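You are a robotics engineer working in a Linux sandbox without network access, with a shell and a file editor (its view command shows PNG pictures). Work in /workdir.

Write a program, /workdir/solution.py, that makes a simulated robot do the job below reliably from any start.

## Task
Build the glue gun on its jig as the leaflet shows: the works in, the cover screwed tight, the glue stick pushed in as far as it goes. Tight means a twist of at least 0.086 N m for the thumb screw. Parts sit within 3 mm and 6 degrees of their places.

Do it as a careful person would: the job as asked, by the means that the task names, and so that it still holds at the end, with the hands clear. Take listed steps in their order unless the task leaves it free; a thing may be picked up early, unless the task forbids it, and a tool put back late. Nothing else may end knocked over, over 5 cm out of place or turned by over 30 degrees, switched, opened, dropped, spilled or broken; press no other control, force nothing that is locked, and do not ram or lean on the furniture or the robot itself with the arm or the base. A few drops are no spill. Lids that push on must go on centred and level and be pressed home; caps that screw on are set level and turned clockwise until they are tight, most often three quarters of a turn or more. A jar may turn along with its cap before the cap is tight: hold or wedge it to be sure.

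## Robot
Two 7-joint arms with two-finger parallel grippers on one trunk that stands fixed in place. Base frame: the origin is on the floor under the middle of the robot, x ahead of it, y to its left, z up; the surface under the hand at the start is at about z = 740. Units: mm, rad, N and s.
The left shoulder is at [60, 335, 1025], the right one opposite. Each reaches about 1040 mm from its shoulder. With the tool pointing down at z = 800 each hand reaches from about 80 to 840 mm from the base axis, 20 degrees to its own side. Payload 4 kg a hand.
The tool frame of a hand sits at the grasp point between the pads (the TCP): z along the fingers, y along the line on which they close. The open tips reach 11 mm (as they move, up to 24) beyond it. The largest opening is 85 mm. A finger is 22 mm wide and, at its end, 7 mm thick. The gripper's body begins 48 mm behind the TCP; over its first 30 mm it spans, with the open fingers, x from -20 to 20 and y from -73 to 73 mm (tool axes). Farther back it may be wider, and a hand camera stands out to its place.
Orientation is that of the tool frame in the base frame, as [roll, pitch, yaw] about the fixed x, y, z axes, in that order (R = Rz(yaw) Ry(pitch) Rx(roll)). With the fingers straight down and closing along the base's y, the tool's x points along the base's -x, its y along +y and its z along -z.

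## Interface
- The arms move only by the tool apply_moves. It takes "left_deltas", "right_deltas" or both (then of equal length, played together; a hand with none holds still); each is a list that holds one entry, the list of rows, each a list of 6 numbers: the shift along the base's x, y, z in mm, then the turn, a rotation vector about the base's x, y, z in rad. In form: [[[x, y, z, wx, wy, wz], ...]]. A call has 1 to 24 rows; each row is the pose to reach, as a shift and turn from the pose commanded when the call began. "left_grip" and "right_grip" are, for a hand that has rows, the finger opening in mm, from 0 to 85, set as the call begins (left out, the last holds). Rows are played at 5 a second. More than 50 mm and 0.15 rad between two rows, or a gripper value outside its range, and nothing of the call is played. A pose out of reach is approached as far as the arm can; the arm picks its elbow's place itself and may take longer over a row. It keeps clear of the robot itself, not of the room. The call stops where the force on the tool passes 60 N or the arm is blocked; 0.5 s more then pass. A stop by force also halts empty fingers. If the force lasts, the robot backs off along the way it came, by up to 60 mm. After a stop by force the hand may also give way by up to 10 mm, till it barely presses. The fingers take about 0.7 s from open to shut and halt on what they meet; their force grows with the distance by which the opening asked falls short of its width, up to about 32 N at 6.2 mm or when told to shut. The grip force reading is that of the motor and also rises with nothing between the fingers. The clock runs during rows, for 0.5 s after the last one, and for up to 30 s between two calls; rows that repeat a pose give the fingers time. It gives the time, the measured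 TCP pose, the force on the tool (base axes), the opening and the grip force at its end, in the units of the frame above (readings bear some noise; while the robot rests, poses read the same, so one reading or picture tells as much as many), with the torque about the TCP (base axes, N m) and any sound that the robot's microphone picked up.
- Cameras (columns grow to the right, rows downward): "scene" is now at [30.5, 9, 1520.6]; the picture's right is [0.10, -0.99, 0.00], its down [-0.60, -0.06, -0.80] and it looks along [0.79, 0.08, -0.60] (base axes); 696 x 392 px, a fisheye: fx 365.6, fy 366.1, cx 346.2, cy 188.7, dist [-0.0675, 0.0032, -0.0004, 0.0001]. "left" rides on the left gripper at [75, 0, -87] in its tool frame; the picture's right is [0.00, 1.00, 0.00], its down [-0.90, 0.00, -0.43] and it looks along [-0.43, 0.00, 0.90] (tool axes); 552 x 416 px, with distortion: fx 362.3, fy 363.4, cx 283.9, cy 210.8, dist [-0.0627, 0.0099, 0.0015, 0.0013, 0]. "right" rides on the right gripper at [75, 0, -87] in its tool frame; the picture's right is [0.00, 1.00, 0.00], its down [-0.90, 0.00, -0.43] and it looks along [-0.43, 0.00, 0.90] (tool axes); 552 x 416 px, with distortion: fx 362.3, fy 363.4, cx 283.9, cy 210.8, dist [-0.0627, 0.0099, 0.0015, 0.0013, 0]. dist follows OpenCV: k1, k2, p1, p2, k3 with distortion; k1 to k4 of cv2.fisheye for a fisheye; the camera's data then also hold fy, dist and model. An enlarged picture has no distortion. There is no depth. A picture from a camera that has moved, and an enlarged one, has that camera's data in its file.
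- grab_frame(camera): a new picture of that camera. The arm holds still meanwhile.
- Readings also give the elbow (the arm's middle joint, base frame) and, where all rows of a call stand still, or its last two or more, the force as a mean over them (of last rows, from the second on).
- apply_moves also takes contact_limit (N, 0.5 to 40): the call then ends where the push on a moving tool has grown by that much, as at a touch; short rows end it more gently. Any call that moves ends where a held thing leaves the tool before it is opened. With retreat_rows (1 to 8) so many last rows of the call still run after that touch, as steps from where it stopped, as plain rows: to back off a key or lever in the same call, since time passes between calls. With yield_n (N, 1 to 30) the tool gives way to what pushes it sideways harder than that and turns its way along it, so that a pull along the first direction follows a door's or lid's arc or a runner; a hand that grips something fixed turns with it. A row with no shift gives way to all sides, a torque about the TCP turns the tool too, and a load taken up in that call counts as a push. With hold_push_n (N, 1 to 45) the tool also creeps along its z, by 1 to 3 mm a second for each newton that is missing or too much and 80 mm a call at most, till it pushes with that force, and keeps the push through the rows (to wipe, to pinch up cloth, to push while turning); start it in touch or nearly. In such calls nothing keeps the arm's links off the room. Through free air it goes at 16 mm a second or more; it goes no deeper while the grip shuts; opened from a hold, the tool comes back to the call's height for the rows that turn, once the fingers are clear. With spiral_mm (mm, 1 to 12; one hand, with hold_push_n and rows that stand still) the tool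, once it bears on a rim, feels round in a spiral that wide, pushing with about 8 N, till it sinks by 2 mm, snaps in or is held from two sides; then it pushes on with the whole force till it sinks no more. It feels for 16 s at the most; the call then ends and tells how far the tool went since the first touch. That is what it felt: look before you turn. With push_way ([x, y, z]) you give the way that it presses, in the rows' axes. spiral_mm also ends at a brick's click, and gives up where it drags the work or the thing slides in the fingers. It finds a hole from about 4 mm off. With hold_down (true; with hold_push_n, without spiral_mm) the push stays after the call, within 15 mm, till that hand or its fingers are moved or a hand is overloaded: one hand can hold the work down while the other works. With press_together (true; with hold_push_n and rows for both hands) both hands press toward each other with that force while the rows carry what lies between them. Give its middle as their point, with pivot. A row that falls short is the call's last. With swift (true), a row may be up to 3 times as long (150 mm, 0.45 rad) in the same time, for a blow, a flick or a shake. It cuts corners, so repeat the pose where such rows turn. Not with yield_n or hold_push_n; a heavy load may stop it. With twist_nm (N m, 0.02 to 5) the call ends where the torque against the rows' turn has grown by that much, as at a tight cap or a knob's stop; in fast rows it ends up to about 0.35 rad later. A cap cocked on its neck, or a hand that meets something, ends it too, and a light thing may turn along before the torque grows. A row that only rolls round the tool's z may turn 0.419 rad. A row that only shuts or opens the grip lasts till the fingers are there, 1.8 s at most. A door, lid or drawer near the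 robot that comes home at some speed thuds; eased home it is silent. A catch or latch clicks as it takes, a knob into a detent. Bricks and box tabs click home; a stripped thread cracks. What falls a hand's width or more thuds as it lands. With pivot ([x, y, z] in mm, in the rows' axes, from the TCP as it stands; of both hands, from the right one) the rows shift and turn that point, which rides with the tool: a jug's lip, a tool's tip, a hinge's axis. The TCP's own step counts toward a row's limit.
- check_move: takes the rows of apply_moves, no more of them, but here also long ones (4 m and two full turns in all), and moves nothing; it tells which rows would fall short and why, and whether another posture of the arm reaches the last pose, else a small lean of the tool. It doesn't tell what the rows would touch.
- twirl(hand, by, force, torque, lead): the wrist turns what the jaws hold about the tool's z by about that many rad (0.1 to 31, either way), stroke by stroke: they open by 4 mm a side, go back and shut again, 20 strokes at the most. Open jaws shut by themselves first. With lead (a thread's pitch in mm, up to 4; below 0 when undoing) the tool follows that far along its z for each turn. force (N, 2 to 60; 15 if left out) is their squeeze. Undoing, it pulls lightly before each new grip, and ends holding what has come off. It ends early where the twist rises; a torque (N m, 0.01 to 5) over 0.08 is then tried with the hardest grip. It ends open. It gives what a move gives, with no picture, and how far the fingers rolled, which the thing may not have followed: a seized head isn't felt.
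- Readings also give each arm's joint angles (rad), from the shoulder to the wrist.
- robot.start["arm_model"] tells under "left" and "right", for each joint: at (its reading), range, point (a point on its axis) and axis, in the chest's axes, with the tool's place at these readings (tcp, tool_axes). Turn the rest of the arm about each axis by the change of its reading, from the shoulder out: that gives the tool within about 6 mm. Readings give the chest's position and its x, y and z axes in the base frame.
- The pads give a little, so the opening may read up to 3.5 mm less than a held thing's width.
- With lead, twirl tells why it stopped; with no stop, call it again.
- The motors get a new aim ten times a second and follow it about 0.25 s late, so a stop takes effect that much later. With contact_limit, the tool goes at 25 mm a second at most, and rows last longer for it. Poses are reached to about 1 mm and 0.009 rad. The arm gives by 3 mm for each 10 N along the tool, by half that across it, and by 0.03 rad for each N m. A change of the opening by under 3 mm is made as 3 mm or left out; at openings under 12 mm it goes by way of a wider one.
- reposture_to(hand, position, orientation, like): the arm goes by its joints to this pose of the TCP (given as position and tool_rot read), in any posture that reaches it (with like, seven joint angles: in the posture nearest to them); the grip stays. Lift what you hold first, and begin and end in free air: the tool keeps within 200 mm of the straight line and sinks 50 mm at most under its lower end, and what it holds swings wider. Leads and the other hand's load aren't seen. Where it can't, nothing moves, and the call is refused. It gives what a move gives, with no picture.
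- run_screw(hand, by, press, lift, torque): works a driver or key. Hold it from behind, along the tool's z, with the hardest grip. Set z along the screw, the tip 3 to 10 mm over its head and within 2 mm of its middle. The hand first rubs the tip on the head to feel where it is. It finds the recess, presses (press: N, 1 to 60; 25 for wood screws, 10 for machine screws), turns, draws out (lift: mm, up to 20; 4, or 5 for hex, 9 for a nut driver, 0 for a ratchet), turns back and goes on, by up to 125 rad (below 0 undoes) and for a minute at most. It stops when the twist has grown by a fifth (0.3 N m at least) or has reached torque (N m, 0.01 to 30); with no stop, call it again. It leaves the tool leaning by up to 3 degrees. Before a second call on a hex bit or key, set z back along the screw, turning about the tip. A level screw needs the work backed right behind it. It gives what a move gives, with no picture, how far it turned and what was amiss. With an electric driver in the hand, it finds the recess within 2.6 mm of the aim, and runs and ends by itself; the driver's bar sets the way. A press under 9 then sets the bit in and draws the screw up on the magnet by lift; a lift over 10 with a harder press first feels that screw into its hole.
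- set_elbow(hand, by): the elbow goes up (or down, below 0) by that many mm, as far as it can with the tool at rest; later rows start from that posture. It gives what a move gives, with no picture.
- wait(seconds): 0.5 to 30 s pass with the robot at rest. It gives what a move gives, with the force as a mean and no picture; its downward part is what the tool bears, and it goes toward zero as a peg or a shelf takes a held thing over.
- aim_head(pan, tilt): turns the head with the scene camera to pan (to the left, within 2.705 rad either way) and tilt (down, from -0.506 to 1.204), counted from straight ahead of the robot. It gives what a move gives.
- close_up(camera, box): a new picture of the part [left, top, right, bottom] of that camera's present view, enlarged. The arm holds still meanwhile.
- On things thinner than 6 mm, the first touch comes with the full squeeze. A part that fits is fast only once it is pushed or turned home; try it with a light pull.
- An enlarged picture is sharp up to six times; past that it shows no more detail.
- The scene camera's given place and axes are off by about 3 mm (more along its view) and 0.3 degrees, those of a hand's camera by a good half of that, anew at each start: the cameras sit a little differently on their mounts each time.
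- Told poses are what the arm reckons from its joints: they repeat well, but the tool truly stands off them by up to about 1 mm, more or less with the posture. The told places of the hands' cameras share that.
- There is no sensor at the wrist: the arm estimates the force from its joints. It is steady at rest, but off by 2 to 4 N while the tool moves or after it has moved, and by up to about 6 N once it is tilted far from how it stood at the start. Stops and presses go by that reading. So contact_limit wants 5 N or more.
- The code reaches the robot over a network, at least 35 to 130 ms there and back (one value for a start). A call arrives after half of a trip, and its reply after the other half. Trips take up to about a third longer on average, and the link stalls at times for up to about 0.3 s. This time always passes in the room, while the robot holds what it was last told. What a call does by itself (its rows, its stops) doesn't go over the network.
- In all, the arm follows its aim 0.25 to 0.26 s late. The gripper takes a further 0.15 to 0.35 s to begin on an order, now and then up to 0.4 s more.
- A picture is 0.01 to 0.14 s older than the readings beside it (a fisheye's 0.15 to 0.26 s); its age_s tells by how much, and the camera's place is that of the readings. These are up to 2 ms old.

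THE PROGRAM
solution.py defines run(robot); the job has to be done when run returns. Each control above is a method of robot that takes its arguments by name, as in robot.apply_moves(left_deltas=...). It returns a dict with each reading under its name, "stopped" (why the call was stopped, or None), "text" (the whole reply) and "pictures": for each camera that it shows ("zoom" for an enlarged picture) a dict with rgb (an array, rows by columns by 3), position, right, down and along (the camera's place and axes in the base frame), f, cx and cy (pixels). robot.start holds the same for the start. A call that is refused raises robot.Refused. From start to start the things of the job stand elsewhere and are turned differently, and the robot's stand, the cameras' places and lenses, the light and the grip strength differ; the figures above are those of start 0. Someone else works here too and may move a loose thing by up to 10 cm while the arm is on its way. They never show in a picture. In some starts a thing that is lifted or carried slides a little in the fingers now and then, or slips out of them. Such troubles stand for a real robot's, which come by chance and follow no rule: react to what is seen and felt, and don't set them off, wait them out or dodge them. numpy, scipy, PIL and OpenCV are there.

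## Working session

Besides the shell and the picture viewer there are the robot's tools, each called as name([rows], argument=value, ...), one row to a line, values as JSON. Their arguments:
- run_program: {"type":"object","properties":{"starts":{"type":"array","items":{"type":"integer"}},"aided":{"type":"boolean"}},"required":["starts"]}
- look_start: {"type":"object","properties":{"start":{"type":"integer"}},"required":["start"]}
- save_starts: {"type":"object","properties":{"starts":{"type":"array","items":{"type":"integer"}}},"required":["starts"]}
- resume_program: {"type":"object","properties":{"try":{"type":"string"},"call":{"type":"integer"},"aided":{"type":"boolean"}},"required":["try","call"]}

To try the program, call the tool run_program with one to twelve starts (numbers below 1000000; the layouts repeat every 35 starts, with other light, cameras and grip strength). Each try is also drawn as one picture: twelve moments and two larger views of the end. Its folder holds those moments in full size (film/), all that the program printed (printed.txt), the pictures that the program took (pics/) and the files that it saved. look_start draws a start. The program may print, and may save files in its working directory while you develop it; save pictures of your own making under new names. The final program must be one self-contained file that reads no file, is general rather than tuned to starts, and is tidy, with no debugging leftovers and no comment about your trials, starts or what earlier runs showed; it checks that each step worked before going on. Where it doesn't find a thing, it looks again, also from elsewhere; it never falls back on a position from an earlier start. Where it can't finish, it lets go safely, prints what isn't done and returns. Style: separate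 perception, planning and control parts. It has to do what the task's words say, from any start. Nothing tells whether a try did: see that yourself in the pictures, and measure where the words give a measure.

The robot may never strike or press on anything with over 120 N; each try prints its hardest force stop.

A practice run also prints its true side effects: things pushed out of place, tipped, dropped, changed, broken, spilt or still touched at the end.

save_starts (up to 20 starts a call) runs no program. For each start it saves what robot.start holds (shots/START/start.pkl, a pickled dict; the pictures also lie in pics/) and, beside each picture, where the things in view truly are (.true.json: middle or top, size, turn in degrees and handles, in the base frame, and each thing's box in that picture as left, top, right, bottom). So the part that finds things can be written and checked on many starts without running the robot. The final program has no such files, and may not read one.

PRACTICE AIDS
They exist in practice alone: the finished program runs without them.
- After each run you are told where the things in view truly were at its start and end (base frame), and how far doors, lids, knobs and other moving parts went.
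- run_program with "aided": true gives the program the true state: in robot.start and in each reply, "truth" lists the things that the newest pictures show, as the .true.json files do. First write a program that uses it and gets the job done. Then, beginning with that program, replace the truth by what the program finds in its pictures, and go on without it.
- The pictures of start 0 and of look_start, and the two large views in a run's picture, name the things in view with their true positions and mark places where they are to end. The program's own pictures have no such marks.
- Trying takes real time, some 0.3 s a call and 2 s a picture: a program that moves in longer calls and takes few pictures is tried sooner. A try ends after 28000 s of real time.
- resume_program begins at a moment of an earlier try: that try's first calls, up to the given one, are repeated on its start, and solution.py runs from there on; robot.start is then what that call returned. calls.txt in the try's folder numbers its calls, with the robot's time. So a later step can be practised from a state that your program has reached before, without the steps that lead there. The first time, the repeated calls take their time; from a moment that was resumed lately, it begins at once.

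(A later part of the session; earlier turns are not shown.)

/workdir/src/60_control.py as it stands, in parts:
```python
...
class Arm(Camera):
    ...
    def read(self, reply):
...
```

```bash
cd /workdir && cat src/70_job.py | head -360
```

```text
# ======================================================================================
# The job: looking
# ======================================================================================


class Stuck(Exception):
    """A step that cannot be done."""


class Bench:
    """The robot at its table: brings arms out and home, and looks for things."""

    def __init__(self, robot):
        self.robot, self.world = robot, World()
        self.arms = {side: Arm(robot, side) for side in SIGNS}
        self.arm, self.head = self.arms["left"], None

    def ground(self, *left_out):
        return Ground(self.world, *left_out)

    def park(self, *arms):
        for arm in arms:
            if gap(arm.pose, arm.home)[0] > 10:
                arm.travel(arm.home, self.ground())

    def other(self):
        """The arm that is not at work."""
        return next(arm for arm in self.arms.values() if arm is not self.arm)

    def use(self, side):
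        """The arm of a side, with the other one out of its way."""
        self.arm = self.arms[side]
        self.park(self.other())
        return self.arm

    def prepare(self):
        """Calibrate the cameras and find everything."""
        self.park(*self.arms.values())
        for arm in self.arms.values():
            for aside in (0, 120, 240):
                if aside:
                    arm.travel(moved(arm.home, -aside * SIGNS[arm.side] * Y), self.ground())
                if arm.calibrate() > 0.55:
                    break
            self.park(arm)
        self.head, housing = Head(self.robot), self.world["housing"]
        self.find_large_things()
        rough = housing.centre
        T = refine(housing.kind, housing.pose, self.views_of(rough, 230, 115), 13, 1.5, 0.3)
        housing.pose, housing.placed = level_at(T, JIG_TOP), True
        self.head.correction = shift(*housing.centre - rough)
        for thing in self.world.known(housing):
            thing.pose = self.head.correction @ thing.pose
        self.world["jig"].pose = housing.pose
        for side, arm in self.arms.items():
            sign = SIGNS[side]
            arm.home[1, 3] = sign * min(sign * arm.home[1, 3], sign * self.world.middle[1] + 420)
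        self.park(*self.arms.values())
        self.find_small_things()

    def find_large_things(self):
        world = self.world
        things = [world[name] for name in LARGE if name != "jig"]
        for thing in things:
            thing.pose = thing.pose if thing.placed else None
        world.clutter = []
        for middle, radius in (((620, 0), 560), ((680, 150), 420), ((680, -150), 420)):
            wide = self.head.look(np.r_[middle, JIG_TOP], radius)
            find_fixtures(world, wide, self.head.look)
            world.clutter = world.clutter or find_clutter(world, wide)
            if all(thing.pose is not None for thing in things):
                return
        missing = [thing.name for thing in things if thing.pose is None]
        if missing != ["cover"]:
            raise Stuck("found no " + ", no ".join(missing))

    def find_small_things(self):
        world = self.world
        loose = [t for t in world.things.values() if not t.placed and t.name not in LARGE]
        rows = ([self.head.look(world.middle + (x, y, 0), 160) for y in range(-450, 451, 150)]
                for x in (-40, -290, 150))
        find_parts(world, loose, rows)

    def survey(self, _):
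        """Find all loose things anew with the head camera."""
        self.park(*self.arms.values())
        self.find_large_things()
        self.find_small_things()

    def scan(self, part):
        """Search the table for a part with the hand cameras."""
        spots = itertools.product((360, 180, 0, -180, -360), (50, -110, -250))
        find_parts(self.world, [part], (self.views_of(self.world.middle + (x, y, 0), 290, 150, 1)
                                        for y, x in spots))

    def views_of(self, point, distance, radius, count=2, axis=0 * Z):
        """Pictures of a point that one hand takes from different sides."""
        ground = self.ground()
        costs = {side: plan_view(side, arm.aim, point, distance, [], ground)[1]
                 - 2 * (arm is self.arm) for side, arm in self.arms.items()}
        arm, views, eyes = self.use(min(costs, key=costs.get)), [], []
        for _ in range(count + 2):
            goal, cost = plan_view(arm.side, arm.aim, point, distance, eyes, ground, axis)
            if len(views) < count and np.isfinite(cost):
                eyes.append(apply(goal, CAMERA))
                arm.travel(goal, ground, 85)
                view = arm.look(point, radius)
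                view.pose = moved(view.pose, Z * np.median(arm.height_errors))
                views += [view] * bool(view.off_centre(point) < 0.3)
        return views

    def inspect(self, part):
        """Measure a part and what lies around it from near by; returns whether it is there."""
        world, spot, rise = self.world, part.centre, None
        if part.name == "stick" and world.uppermost.overlaps(part.shape, part.pose):
            spot = apply(world["housing"].pose, (105, 0, BORE))
        distance, radius = (230, 115) if part.shape.reach > 60 else (180, 55)
        axis = part.pose[:3, 0] * (part.name == "stick")
        views = self.views_of(spot, distance, radius, axis=axis)
        if not views:
            return False
        anchor = world["jig"] if part.name == "cover" else world.uppermost
        if anchor in world.near(spot, 40):
            rise = remeasure_anchor(world, anchor, spot, views)
        T = measure_part(world, part, views)
        if T is None:
            return False
        part.pose, part.sure = T, True
        for thing in world.known(part):
            guessed = not (thing.sure or thing.placed or thing.name in FIXTURES)
            if guessed and thing.overlaps(part.shape, T):
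                thing.pose = None
        flat = lying_flat(world, part) if rise is None else None
        if flat is not None:
            part.pose, rise = flat, apply(flat, part.shape.centre)[2] - part.centre[2]
        if rise is not None:
            self.arm.height_errors.append(np.median(self.arm.height_errors) + rise)
        remeasure_around(world, part, views)
        return True

    def gauge_gun(self):
        """Measure anew where the gun lies."""
        gun = self.world.uppermost
        remeasure_anchor(self.world, gun, gun.centre, self.views_of(gun.centre, 250, 130))

    def locate(self, part):
        """Measure a part where it was last seen, or else search for it.

        A stick inside the gun shows too little of itself for a search, so it is looked for there.
        """
        if part.pose is not None and self.inspect(part):
            return
        hidden = [self.world["housing"].pose @ stick_at(STICK_HOME)] * (part.name == "stick")
        for search in (self.survey, self.scan) * 2:
            part.pose = None
            search(part)
            for guess in hidden + part.guesses[:3]:
                part.pose, part.sure = guess, False
                if self.inspect(part):
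                    return
        part.pose = None
        raise Stuck(f"the {part.name} is nowhere to be seen")


# ======================================================================================
# The job: handling
# ======================================================================================

HOVER = 30.0


class Handler:
    """Picks parts up, puts them in or down, and works on them."""

    def __init__(self, bench):
        self.bench, self.world = bench, bench.world
        self.part = self.in_hand = self.width = None

    @property
    def arm(self):
        return self.bench.arm

    def straddle(self, part, transfer):
        """Bring the open fingers round a part; returns its pose in the hand if that worked."""
        arm, shape = self.bench.use(transfer.side), part.shape
        T, others = transfer.start, self.world.blockers(part, part.centre)
        above = moved(backed(T @ transfer.grasp, 12), 23 * Z)
        if not arm.travel(above, self.bench.ground(), transfer.opening):
            return None
        view = arm.look(apply(T @ transfer.grasp, 15 * Z), min(25 + shape.reach, 90))
        T = fit(shape, T, [view], (1, 1, 0.3, 0.01, 0.01, 1 / shape.reach), NEAR_REACHES, others)
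        part.quality = evidence(shape, T, [view], others), gap(T, transfer.start)  # DBG
        if evidence(shape, T, [view], others)[0] < 0.3:
            return None
        hand = T @ transfer.grasp
        arm.feel(line(arm.aim, backed(hand, 12), 5) + line(backed(hand, 12), hand, 3), 9)
        x, _, z = apply(inverse(hand), arm.pose[:3, 3])
        if np.hypot(x, z) < 2.5:
            return shift(-x, 0, -z) @ inverse(transfer.grasp)
        self.arm.withdraw()
        return None

    def pick(self, part, transfer):
        """Grip a part and lift it; returns whether it came along."""
        in_hand = self.straddle(part, transfer)
        if in_hand is not None:
            width = self.arm.jaws(0)
            rough = transfer.end is None
            if abs(width - transfer.width) < 1.5 or rough and width > 3:
                self.part, self.width = part, round(width, 0) if rough else transfer.width
                self.note_grip(in_hand)
                self.arm.move(moved(self.arm.aim, 25 * Z), 8)
                if self.holds():
                    return True
            self.release(transfer.opening)
        part.sure = False
        return False

    def note_grip(self, in_hand):
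        self.in_hand, self.arm.load = in_hand, apply(in_hand, self.part.shape.corners)

    def holds(self):
        """Whether the part is still between the fingers; if so, its pose is brought up to date."""
        there = abs(self.arm.width - self.width) < 3
        if there:
            self.part.pose = self.arm.pose @ self.in_hand
        return there

    def release(self, opening):
        self.arm.jaws(opening)
        self.part, self.arm.load = None, np.zeros((0, 3))
        self.arm.withdraw()

    def hand_for(self, T):
        """The hand pose that brings the held part to T."""
        return T @ inverse(self.in_hand)

    def carry(self, T):
        """Take the held part to T; returns whether it got there."""
        return self.arm.travel(self.hand_for(T), self.bench.ground(self.part)) and self.holds()

    def sight(self, anchor, goal, doubt):
        """Hover over a goal, and measure the held part and its anchor in the same picture.

        The cover hovers to one side, as it would hide the housing.
        Returns the goal as corrected, or None if the part cannot be brought there.
        """
        arm, part = self.arm, self.part
        aside = 70 * SIGNS[arm.side] * Y * bool(anchor and part.name == "cover")
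        if not self.carry(moved(goal, HOVER * Z + aside)):
            return None
        point = apply(arm.pose, 15 * Z) - 0.4 * HOVER * Z
        view = arm.look(point, min(30 + part.shape.reach, 90))
        part.pose = measure_held(part, arm.pose, view, doubt)
        self.note_grip(inverse(arm.pose) @ part.pose)
        if anchor:
            tie = inverse(anchor.pose) @ goal
            remeasure_anchor(self.world, anchor, point, [view])
            goal = anchor.pose @ tie
        hand = self.hand_for(goal)[None]
        ground = self.bench.ground(part)
        cost = (ground.cramp(moved(hand, 2 * Z), self.width, self.width + 1)
                + ground.strain(arm.side, moved(hand, 20 * Z) @ shift(z=8)))
        return goal if np.isfinite(cost).all() else None

    def lower(self, T, beyond):
        """Lower the held part until it touches or is beyond T; returns how far above T it is."""
        arm, hand = self.arm, self.hand_for(T)
        arm.touch(pose(arm.aim[:3, :3], np.r_[arm.aim[:2, 3], hand[2, 3] - beyond]), 9)
        return arm.pose[2, 3] - hand[2, 3]

    def wiggle(self, pivot):
        """Feel around with the part barely pressed down, so that it can drop in."""
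        arm, degrees = self.arm, min(3, 120 / self.part.shape.reach)
        base = moved(arm.aim, Z * (arm.pose[2, 3] - arm.aim[2, 3] - 0.5))
        offsets = [turn_about(pivot, Z, degrees * k) for k in (0, 0.5, -0.5, 1, -1)]
        offsets += [shift(*point) for point in circle(0 * Z, Z, 2.6, 8)] + [np.eye(4)]
        arm.follow([offset @ base for offset in offsets for _ in range(2)])

    def insert(self, goal, slack):
        """Lower the held part into its opening, trying spot after spot; returns if it went in."""
        arm, hand, name = self.arm, self.hand_for(goal), self.part.kind.name
        entry, level = ENTRIES[name], HOVER - 4
        search = Search(apply(hand, CAMERA) - goal[:3, 3], entry)
        for _ in range(9):
            arm.move(moved(hand, search.next_aim() + level * Z), 10)
            tried, height = (arm.pose - hand)[:3, 3] * (1, 1, 0), self.lower(goal, 2)
            if entry.inside - 1 < height < entry.caught and name != "screw" and self.holds():
                self.wiggle(goal[:3, 3])
                height = self.lower(goal, 2)
            if height <= entry.inside + slack or not self.holds():
                break
            search.missed(tried, height < entry.caught)
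            level = max(entry.free, height + 2.5)
            arm.move(moved(arm.aim, Z * (hand[2, 3] + level - arm.aim[2, 3])), 5)
        return height <= entry.inside + slack

    def put(self, transfer):
        """Put the held part where the transfer ends; returns whether it found its way there."""
        arm, goal = self.arm, transfer.end
        for attempt in range(3):
            goal = self.sight(transfer.anchor, goal, attempt > 0)
            if goal is None:
                break
            if not transfer.anchor:
                arm.move(moved(self.hand_for(goal), (HOVER - 4) * Z))
                self.lower(goal, 0.5)
            there = not transfer.anchor or self.insert(goal, 0.5 * attempt)
            if not self.holds():
                break
            if there:
                arm.ease(Z)
                self.release(opening_for(self.width, True))
                return True
        self.lay_down()
        return False

    @contextmanager
    def jig_held(self):
        """Hold the jig down with the free hand, so that a push on the gun does not slide it."""
        bench, helper, gun = self.bench, self.bench.other(), self.world["housing"].pose
        ground = bench.ground(self.part)
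        _, hand = plan_press(apply(gun, JIG_HOLD), ground, [helper.side], gun[:3, 0])
        arrived = helper.travel(moved(hand, 10 * Z), ground, 0)
        if arrived and helper.touch(moved(hand, -8 * Z), 8, 2):
            helper.bear_down(25)
        try:
            yield
        finally:
            helper.withdraw()
            bench.park(helper)

    def feed(self, transfer):
        """Thread the held stick into the rear of the gun; returns whether it went in."""
        housing, aloft = self.world["housing"], shift(-105, 0, 6)
        tie = inverse(housing.pose) @ transfer.end
        if self.sight(self.world["cover"], housing.pose @ aloft @ tie, True) is not None:
            start, way = housing.pose @ tie, -housing.pose[:3, 0]
            if self.carry(start):
                with self.jig_held():
                    if self.thread(self.hand_for(start), way):
                        self.drive(moved(self.hand_for(start), (STICK_OUT - STICK_HOME) * way), way)
                        return True
        self.lay_down()
        return False

    def thread(self, hand, way):
        """Feel for the opening with the stick's tip, and push it through the guide."""
        arm = self.arm
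        for offset in (0 * Z, *circle(0 * Z, way, 4.4, 6), *circle(0 * Z, way, 9, 8)):
            start, depth = moved(hand, offset), np.inf
            arm.move(start, 6)
            for force in (10, 18, 26):
                if depth > STICK_OUT - GUIDE_MOUTH and self.holds():
                    arm.touch(moved(start, (50 + force) * way), force, 3)
                    depth = (arm.pose - start)[:3, 3] @ way
                    if depth > 45 and self.holds():
                        return True
```

```bash
cd /workdir && cat src/70_job.py | tail -n +361
```

```text
            if not self.holds():
                break
            arm.move(start, 6)
        return False

    def drive(self, home, way):
        """Push the held stick on until it stops, the hand then being at home, and let it go."""
        arm = self.arm
        arm.move(moved(home, way * (way @ (arm.aim - home)[:3, 3])), 2)
        for force in (13, 18, 24, 30) if self.holds() else ():
            before = arm.pose
            arm.touch(moved(home, (10 + force) * way), force, 3 if force < 15 else 2)
            short = way @ (home - arm.pose)[:3, 3]
            if not self.holds() or short < -4 or short < 3 and gap(arm.pose, before)[0] < 1.5:
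                break
        arm.ease(way)
        self.release(opening_for(self.width, True))

    def push_stick(self, stick, transfer):
        """Grip the stick where it juts out of the gun, and push it further in."""
        in_hand = self.straddle(stick, transfer)
        if in_hand is not None:
            with self.jig_held():
                self.arm.jaws(0)
                self.part, self.width, self.in_hand = stick, transfer.width, in_hand
                self.drive(self.hand_for(transfer.end), -self.world["housing"].pose[:3, 0])

    def lay_down(self):
        """Set whatever the hand holds down on a free spot, the same way up."""
        part = self.part
        if self.holds():
            T = plan_rest(self.world, part, self.arm.side, self.in_hand, self.width)
            self.carry(moved(T, HOVER * Z))
        if self.holds():
            self.lower(T, 8)
        if not self.holds():
            T = self.arm.pose @ self.in_hand
            below = Relief(self.world.bodies(part), 0.0).under(apply(T, part.shape.points))
            part.pose = part.kind.resting(T, np.percentile(below, 80))
        part.sure = False
        self.release(self.width + 15)

    def press(self, side, hand, force):
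        """Press down with the shut fingers from a hand pose."""
        arm = self.bench.use(side)
        if arm.travel(moved(hand, 8 * Z), self.bench.ground(), 0):
            arm.touch(moved(hand, -30 * Z), force, 2)
            self.arm.withdraw()

    def swing(self, part, transfer):
        """Push a part that turns on a pin to where the transfer ends, between the open fingers."""
        if self.straddle(part, transfer) is not None:
            self.arm.move(transfer.end @ transfer.grasp, 1.5)
            self.arm.withdraw()

    def stroke(self, point, first, degrees):
        """Turn a screw clockwise, let go and swing back; returns whether the fingers held it."""
        arm, upright = self.arm, first[2, 2] < -0.9999
        angles = np.linspace(0, degrees, int(np.ceil(degrees / (22 if upright else 8))) + 1)
        poses = [turn_about(point, Z, -angle) @ first for angle in angles]
        held = abs(arm.jaws(0) - 16) < 2 and not arm.follow(poses[1:]) and abs(arm.width - 16) < 2
        arm.jaws(25)
        return held and not arm.follow(poses[-2::-1] + [first])

    def turn_screw(self, screw, boss, count):
        """Give a screw count turns; returns whether it then stands still under a full grip."""
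        world, ground = self.world, self.bench.ground(screw)
        cover = world["cover"]
        point = apply(cover.pose, (*boss, 0))
        strokes = plan_strokes(point, ground, self.arm.side)
        if strokes is None:
            raise Stuck(f"no hand can turn the {screw.name}")
        arm = self.bench.use(strokes.side)

        def look():
            view = arm.look(point + HEAD * Z, 42)
            remeasure_anchor(world, cover, point, [view])
            return knurl_phase(view, apply(cover.pose, (*boss, HEAD)))

        if not arm.travel(moved(strokes.first, 20 * Z), self.bench.ground(), 25):
            return False
        look()
        first = moved(strokes.first, apply(cover.pose, (*boss, 0)) - point)
        point, phases = apply(cover.pose, (*boss, 0)), []
        arm.move(moved(first, 18 * Z))
        arm.touch(first, 9)
        sweeps = [strokes.sweep] * int(np.ceil(360 * count / strokes.sweep))
        arrived = gap(arm.pose, first)[0] < 2.5
        if arrived and arm.jaws(0) < 2:
            screw.pose = None
        elif arrived and all(self.stroke(point, first, sweep) for sweep in sweeps):
            screw.pose = world["housing"].pose @ screw_at(boss, 0)
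            phases = [look() for _ in range(2) if self.stroke(point, first, 50)]
        self.arm.withdraw()
        return len(phases) == 2 and alike(*phases) > 0.5


# ======================================================================================
# The job: its steps
# ======================================================================================


class Job:
    def __init__(self, robot):
        self.bench = Bench(robot)
        self.world, self.hands = self.bench.world, Handler(self.bench)

    @property
    def gun(self):
        return self.world["housing"].pose

    def error(self, part, place):
        """The shift and the turn (degrees) by which a part is off a place, in the gun's frame."""
        T = part.kind.nearest(inverse(self.gun) @ part.pose, place)
        return np.split(difference(T, place) * np.repeat([1, 180 / np.pi], 3), 2)

    def within(self, part, place, aside, above, degrees):
        offset, turned = self.error(part, place)
        return (np.hypot(*offset[:2]) < aside and offset[2] < above
                and np.linalg.norm(turned) < degrees)

    def bring(self, part, places, done, put=None, sides=tuple(SIGNS)):
        """Move a part to places in the gun's frame until done() holds; returns the tries made."""
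        bench, shunned, misses = self.bench, {side: [] for side in SIGNS}, 0
        part.placed = False
        for tries in range(14):
            bench.locate(part)
            if done():
                part.placed = True
                return tries
            goal = Place([self.gun @ place for place in places], self.world.uppermost, sides)
            ground, side = bench.ground(part), bench.arm.side
            proper = partial(plan_transfer, part.kind, part.pose, goal,
                             stages_for(self.world, part), ground, side, shunned)
            rough = partial(plan_scoop, part, ground, side, shunned)
            transfer = (proper() or rough()) if misses < 3 else (rough() or proper())
            misses %= 3
            if transfer is None:
                part.pose = None if tries % 2 else part.pose
                part.sure = False
            elif not self.hands.pick(part, transfer):
                shunned[transfer.side].append(transfer.start @ transfer.grasp)
                part.pose = None if transfer.end is None else part.pose
                misses += 1
            elif transfer.end is None:
                self.hands.lay_down()
            elif not (put if put and transfer.final else self.hands.put)(transfer):
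                shunned[transfer.side].append(transfer.end @ transfer.grasp)
        raise Stuck(f"the {part.name} does not get to its place")

    def fit_work(self, name):
        """Put one of the works into the housing; returns whether it had to be moved."""
        part, seat = self.world[name], seat_of(name)
        above, degrees = {"cell": (7, 10), "trigger": (1.8, 25)}.get(name, (1.6, 5))
        tries = self.bring(part, [shift(z=4.5 * (name == "cell")) @ seat],
                           lambda: self.within(part, seat, 2.2, above, degrees))
        if name == "cell":
            self.press_cell()
        if name == "trigger":
            self.align_trigger(3.5)
        return tries > 0

    def press_cell(self):
        cell, seat = self.world["cell"], seat_of("cell")
        for force in (22, 32, 40, 40, 40, None):
            if self.within(cell, seat, 2.2, 1.2, 2):
                return
            if force:
                T = cell.kind.nearest(cell.pose, self.gun @ seat)
                point = apply(T, (0, np.clip(600 * T[2, 1], -22, 22), 0)) + 9 * Z
                sides = self.bench.arm.side, self.bench.other().side
                side, hand = plan_press(point, self.bench.ground(cell), sides)
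                self.hands.press(side, hand, force)
                cell.pose = self.gun @ seat
                self.bench.locate(cell)
        raise Stuck("the cell does not go home")

    def align_trigger(self, tolerance):
        """Swing the trigger on its pin until it points as the leaflet shows."""
        bench, trigger, seat = self.bench, self.world["trigger"], seat_of("trigger")
        shunned = {side: [] for side in SIGNS}
        for attempt in range(8):
            angle = self.error(trigger, seat)[1][2]
            if abs(angle) < tolerance + 0.25 * attempt:
                return
            goal = turn_about(trigger.pose[:3, 3], Z, -angle - 2.2 * np.sign(angle)) @ trigger.pose
            transfer = plan_transfer(LEVER, trigger.pose, Place([goal]), [],
                                     bench.ground(trigger), bench.arm.side, shunned, True)
            if transfer:
                self.hands.swing(trigger, transfer)
                shunned[transfer.side].append(transfer.start @ transfer.grasp)
            bench.inspect(trigger)
        raise Stuck("the trigger stays askew")

    def check_works(self):
        for _ in range(4):
            if not any([self.fit_work(name) for name in WORKS]):
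                return
        raise Stuck("the works do not stay in their places")

    def fit_cover(self):
        bench, cover, seat = self.bench, self.world["cover"], shift(z=COVER_TOP)
        checked = False

        def make_ready():
            nonlocal checked
            bench.locate(cover)
            checked = np.linalg.norm(cover.centre - self.world["housing"].centre) > 160
            if checked:
                self.check_works()

        def put(transfer):
            if not checked:
                self.hands.lay_down()
            elif self.hands.put(transfer):
                return True
            make_ready()
            return False

        def seated():
            heights = apply(cover.pose, np.c_[BOSSES, np.zeros(3)])[:, 2] - JIG_TOP - COVER_TOP
            cover.heights = heights  # DBG
            return self.within(cover, seat, 4, 3, 3) and heights.max() < 1.5

        make_ready()
        self.bring(cover, [seat], seated, put)
        cover.pose = level_at(cover.pose, JIG_TOP + COVER_TOP)
        cover.placed = False
        self.world.move(self.world["housing"], cover.pose @ inverse(seat))
        cover.placed = True

    def fit_screw(self, screw, boss):
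        seat, still = screw_at(boss, 0), False
        for _ in range(8):
            self.bring(screw, [screw_at(boss, LET_GO)], lambda: self.within(screw, seat, 5, 12, 20))
            rise = self.error(screw, seat)[0][2]
            if still and rise < 2.5:
                return
            still = self.hands.turn_screw(screw, boss, np.clip(rise / PITCH + 0.6, 0.8, 7))
        raise Stuck(f"the {screw.name} does not get tight")

    def fit_stick(self):
        bench, stick, home = self.bench, self.world["stick"], stick_at(STICK_HOME)
        shunned, sides = {side: [] for side in SIGNS}, ["left" if self.gun[1, 0] > 0 else "right"]

        for _ in range(4):
            self.bring(stick, [stick_at(STICK_OUT), stick_at(20), home],
                       lambda: self.world.threaded(stick.pose), self.hands.feed, sides)
            if self.error(stick, home)[0][0] < 1.8:
                return
            transfer = plan_transfer(stick.kind, stick.pose, Place([self.gun @ home], None, sides),
                                     [], bench.ground(stick), bench.arm.side, shunned, True)
            if transfer:
                self.hands.push_stick(stick, transfer)
        raise Stuck("the stick does not go home")

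    def check_trigger(self):
        """Look at the trigger once more, as work on the gun can swing it on its pin."""
        if not any(self.bench.inspect(self.world["trigger"]) for _ in range(3)):
            raise Stuck("the trigger is not to be seen")
        self.align_trigger(2.5)

    def steps(self):
        yield "the survey of the table", self.bench.prepare
        for name in WORKS:
            yield "the " + name, partial(self.fit_work, name)
        yield "the cover", self.fit_cover
        for screw, boss in zip(self.world.screws, BOSSES):
            yield "the " + screw.name, partial(self.fit_screw, screw, boss)
        yield "the glue stick", self.fit_stick

    def trouble_with(self, action):
        """Carry out an action; returns what kept it from its end, if anything did."""
        try:
            action()
        except Exception as reason:
            return reason
        return None

    def let_go(self):
        if self.hands.part:
            self.hands.lay_down()
        self.bench.park(*self.bench.arms.values())

    def attempt(self, step):
        """Do a step, a second time after trouble; returns the trouble if that lasts."""
        for _ in range(2):
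            trouble = self.trouble_with(step)
            if not trouble:
                break
            self.trouble_with(self.let_go)
            self.trouble_with(self.bench.gauge_gun)
        return trouble

    def run(self):
        steps = list(self.steps())
        for done, (_, step) in enumerate(steps):
            trouble = self.attempt(step)
            if trouble:
                print(f"Stopped: {trouble}. Not done:", ", ".join(name for name, _ in steps[done:]))
                break
        trouble = self.world["cover"].placed and self.attempt(self.check_trigger)
        if trouble:
            print(f"Stopped: {trouble}. Not done: the last check of the trigger")
        self.trouble_with(self.let_go)


def run(robot):
    Job(robot).run()
```

```bash
cd /workdir && cat src/60_control.py; cat > tmp/unused.py <<'E'
import ast,re,collections
src=open('/workdir/solution.py').read()
t=ast.parse(src)
words=collections.Counter(re.findall(r"[A-Za-z_][A-Za-z_0-9]*",src))
names=set()
for n in ast.walk(t):
    if isinstance(n,(ast.FunctionDef,ast.ClassDef)): names.add(n.name)
    elif isinstance(n,ast.Name) and isinstance(n.ctx,ast.Store): names.add(n.id)
    elif isinstance(n,ast.Attribute) and isinstance(n.ctx,ast.Store): names.add(n.attr)
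    elif isinstance(n,(ast.Import,ast.ImportFrom)):
        for a in n.names: names.add(a.asname or a.name)
    elif isinstance(n,ast.arg): names.add(n.arg)
print([n for n in names if words[n]<2])
for f in ast.walk(t):
    if isinstance(f,ast.FunctionDef):
        st={n.id for n in ast.walk(f) if isinstance(n,ast.Name) and isinstance(n.ctx,ast.Store)}|{a.arg for a in f.args.args}
        ld={n.id for n in ast.walk(f) if isinstance(n,ast.Name) and isinstance(n.ctx,ast.Load)}
        u=st-ld-{'_','self'}
        if u: print(f.name,u)
import builtins
top=names|set(dir(builtins))
print({n.id for n in ast.walk(t) if isinstance(n,ast.Name) and isinstance(n.ctx,ast.Load)}-top)
E
python tmp/unused.py
```

```text
# ======================================================================================
# Control: the cameras and the arms
# ======================================================================================

TOUCHED = "row's line"
HOME_JOINTS = [-0.6, 0.1, -0.3, 1.8, 0.0, 1.3, 2.3]


class Camera:
    def __init__(self, robot, name):
        self.robot, self.name = robot, name
        self.lens = robot.start["pictures"][name]
        self.size = np.array(self.lens["rgb"].shape[1::-1])
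        self.correction, self.gain = np.eye(4), np.ones(3)

    def pixel_of(self, point, T):
        """Where a point lies in the plain picture when the camera stands at T, and its scale."""
        lens, local = self.lens, apply(inverse(T), point)
        ray = local[:2] / max(local[2], 1.0)
        radius = np.linalg.norm(ray) + 1e-9
        if lens["model"] == "fisheye":
            angle = np.arctan(radius)
            ray *= angle / radius * np.polyval([*lens["dist"][::-1], 1], angle ** 2)
        else:
            ray *= np.polyval([*lens["dist"][1::-1], 1], min(radius, 1) ** 2)
        place = ray * (lens["f"], lens["fy"]) + (lens["cx"], lens["cy"])
        return place, lens["f"] / np.linalg.norm(local)

    def close_up(self, centre, radius, T, aspect):
        place, scale = self.pixel_of(centre, T)
        half = np.minimum(max(34, radius * scale) * np.array([aspect, 1]), self.size / 2 - 1)
        place = np.clip(place, half, self.size - 1 - half)
        frame = [int(value) for value in np.r_[place - half, place + half].round()]
        return self.robot.close_up(camera=self.name, box=frame)["pictures"]["zoom"]


class Head(Camera):
    def __init__(self, robot):
        super().__init__(robot, "scene")
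        robot.aim_head(pan=0.0, tilt=0.85)
        self.pose = camera_pose(robot.grab_frame(camera="scene")["pictures"]["scene"])
        spot = np.array([400, 0, TABLE])
        self.gain = white_balance(self.look(spot, 400), spot, (50, 300))

    def look(self, centre, radius):
        return View(self.close_up(centre, radius, self.pose, 1.0), self.correction, self.gain)


class Arm(Camera):
    """An arm with its gripper and camera. aim is the pose that the robot was last told."""

    def __init__(self, robot, side):
        super().__init__(robot, side)
        self.side = side
        self.read(robot.start)
        self.aim, self.samples = self.pose, 6
        self.mount = inverse(self.pose) @ camera_pose(self.lens)
        self.home = hand_pose((380, 430 * SIGNS[side], 1040), 65 * SIGNS[side])
        self.load = np.zeros((0, 3))
        self.height_errors = [0.5]

    def read(self, reply):
        turned = Rotation.from_euler("xyz", reply[self.side + "_tool_rot"]).as_matrix()
        self.pose = pose(turned, reply[self.side + "_position"])
        self.width = reply[self.side + "_width"]
        self.force = np.array(reply[self.side + "_wrist_force"])
        _, shoulder, _, _, _, wrist, roll = np.degrees(reply[self.side + "_joint angles"])
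        self.roll, self.twisted = -SIGNS[self.side] * roll, min(shoulder, wrist) < -5
        return reply["stopped"]

    def play(self, rows, grip=None, **options):
        options[self.side + "_deltas"] = [np.asarray(rows, float).tolist()]
        if grip is not None:
            options[self.side + "_grip"] = float(min(grip, 85))
        return self.read(self.robot.apply_moves(**options))

    def follow(self, poses, grip=None, free=False, **options):
        """Pass through the poses; returns why the robot stopped short, if it did."""
        for first in range(0, len(poses), 22):
            part, before = poses[first:first + 22], self.aim
            stopped = self.play([difference(T, before) for T in part], grip, **options)
            self.aim = part[-1]
            (distance, angle), push = gap(self.pose, self.aim), np.linalg.norm(self.force)
            if stopped and TOUCHED in stopped:
                passed = [T for A, B in zip([before, *part], part) for T in line(A, B, 0.1)]
                self.aim = min(passed, key=lambda T: np.hypot(*gap(T, self.pose)))
                self.samples = min(self.samples, 4)
                return stopped
            if stopped or max(distance, 2 * angle) > (4 if free else 10 + 1.5 * push):
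                self.aim, self.samples = self.pose, 1
                return stopped
        if free:
            self.samples = min(self.samples + 1, 12)
            self.aim = nudged(self.aim, difference(self.pose, self.aim) / self.samples)
        return None

    def move(self, goal, step=20.0, **options):
        """Go straight to the goal."""
        return self.follow(line(self.aim, goal, step) + [goal], **options)

    def feel(self, poses, force):
        """Pass through the poses until something pushes back; returns whether it did.

        A stop that leaves no push behind was a jolt in the arm's own joints.
        """
        while True:
            before = self.pose[:3, 3]
            stopped = self.follow(poses, contact_limit=force)
            if not stopped or TOUCHED not in stopped:
                return bool(stopped)
            way = self.pose[:3, 3] - before
            if np.linalg.norm(way) < 2 or self.force @ unit(way) < -3.5:
                return True
            poses = poses[np.argmin([gap(T, self.aim)[0] for T in poses]):]

    def touch(self, goal, force, step=3.0):
        """Go straight towards the goal until something pushes back; returns whether it did."""
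        return self.feel(line(self.aim, goal, step), force)

    def ease(self, way):
        """Stop pushing along a way, so that the hand does not jump on when it lets go."""
        self.move(moved(self.aim, way * (way @ (self.pose - self.aim)[:3, 3])))

    def withdraw(self):
        """Draw the fingers back along the pads, then up."""
        back = backed(self.aim, 12)
        self.follow(line(self.aim, back, 4) + line(back, moved(back, 25 * Z), 9))

    def untwist(self):
        """Rise into free air and go home by the joints, into the posture that the plans assume."""
        aloft = np.r_[(self.aim + self.home)[:2, 3] / 2, self.home[2, 3]]
        self.move(moved(self.aim, 30 * Z))
        self.move(moved(self.aim, aloft - self.aim[:3, 3]) @ turn(Z, self.roll / 5), 40)
        angles = Rotation.from_matrix(self.home[:3, :3]).as_euler("xyz")
        with suppress(self.robot.Refused):
            self.read(self.robot.reposture_to(hand=self.side, position=self.home[:3, 3].tolist(),
                                              orientation=angles.tolist(), like=HOME_JOINTS))
            self.aim, self.samples = self.pose, 1

    def travel(self, goal, ground, grip=None):
        """Go to the goal over everything on the table; returns whether the hand got there."""
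        for _ in range(3):
            if self.twisted:
                self.untwist()
            outline = np.vstack([*hand_skin(0, 85), self.load])
            route = plan_route(self.side, self.roll, self.aim, goal, outline, ground)
            if self.follow(route, grip, free=True):
                return False
            distance, angle = gap(self.pose, goal)
            if distance < 4 and angle < 2:
                return True
        return False

    def bear_down(self, force):
        """Keep pushing down with a force until the hand is moved again."""
        self.play(np.zeros((8, 6)), hold_push_n=force, push_way=[0, 0, -1], hold_down=True)
        self.aim, self.samples = self.pose, 1

    def jaws(self, width):
        self.play([np.zeros(6)], width)
        return self.width

    def look(self, centre, radius):
        picture = self.close_up(centre, radius, self.pose @ self.mount, self.size[0] / self.size[1])
        view = View(picture, self.pose @ self.correction @ inverse(self.pose), self.gain)
        view.blockers = [(finger_shape(round(self.width)), self.pose, 0.5)]
        return view

    def calibrate(self):
        """Learn the camera's colour cast and its true place; returns how well that went."""
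        spot = np.r_[self.pose[:2, 3], TABLE]
        self.gain = self.gain * white_balance(self.look(spot, 80), spot, (50, 50))
        self.correction, views, widths = np.eye(4), [], []
        for width in (44, 22):
            widths.append(self.jaws(width))
            view = self.look(apply(self.pose, 12 * Z), width / 2 + 8)
            view.pose, view.blockers = inverse(self.pose) @ view.pose, []
            views.append(view)
        self.correction, share = mount_error(widths, views)
        return share
['__getitem__']
{'reason'}
```

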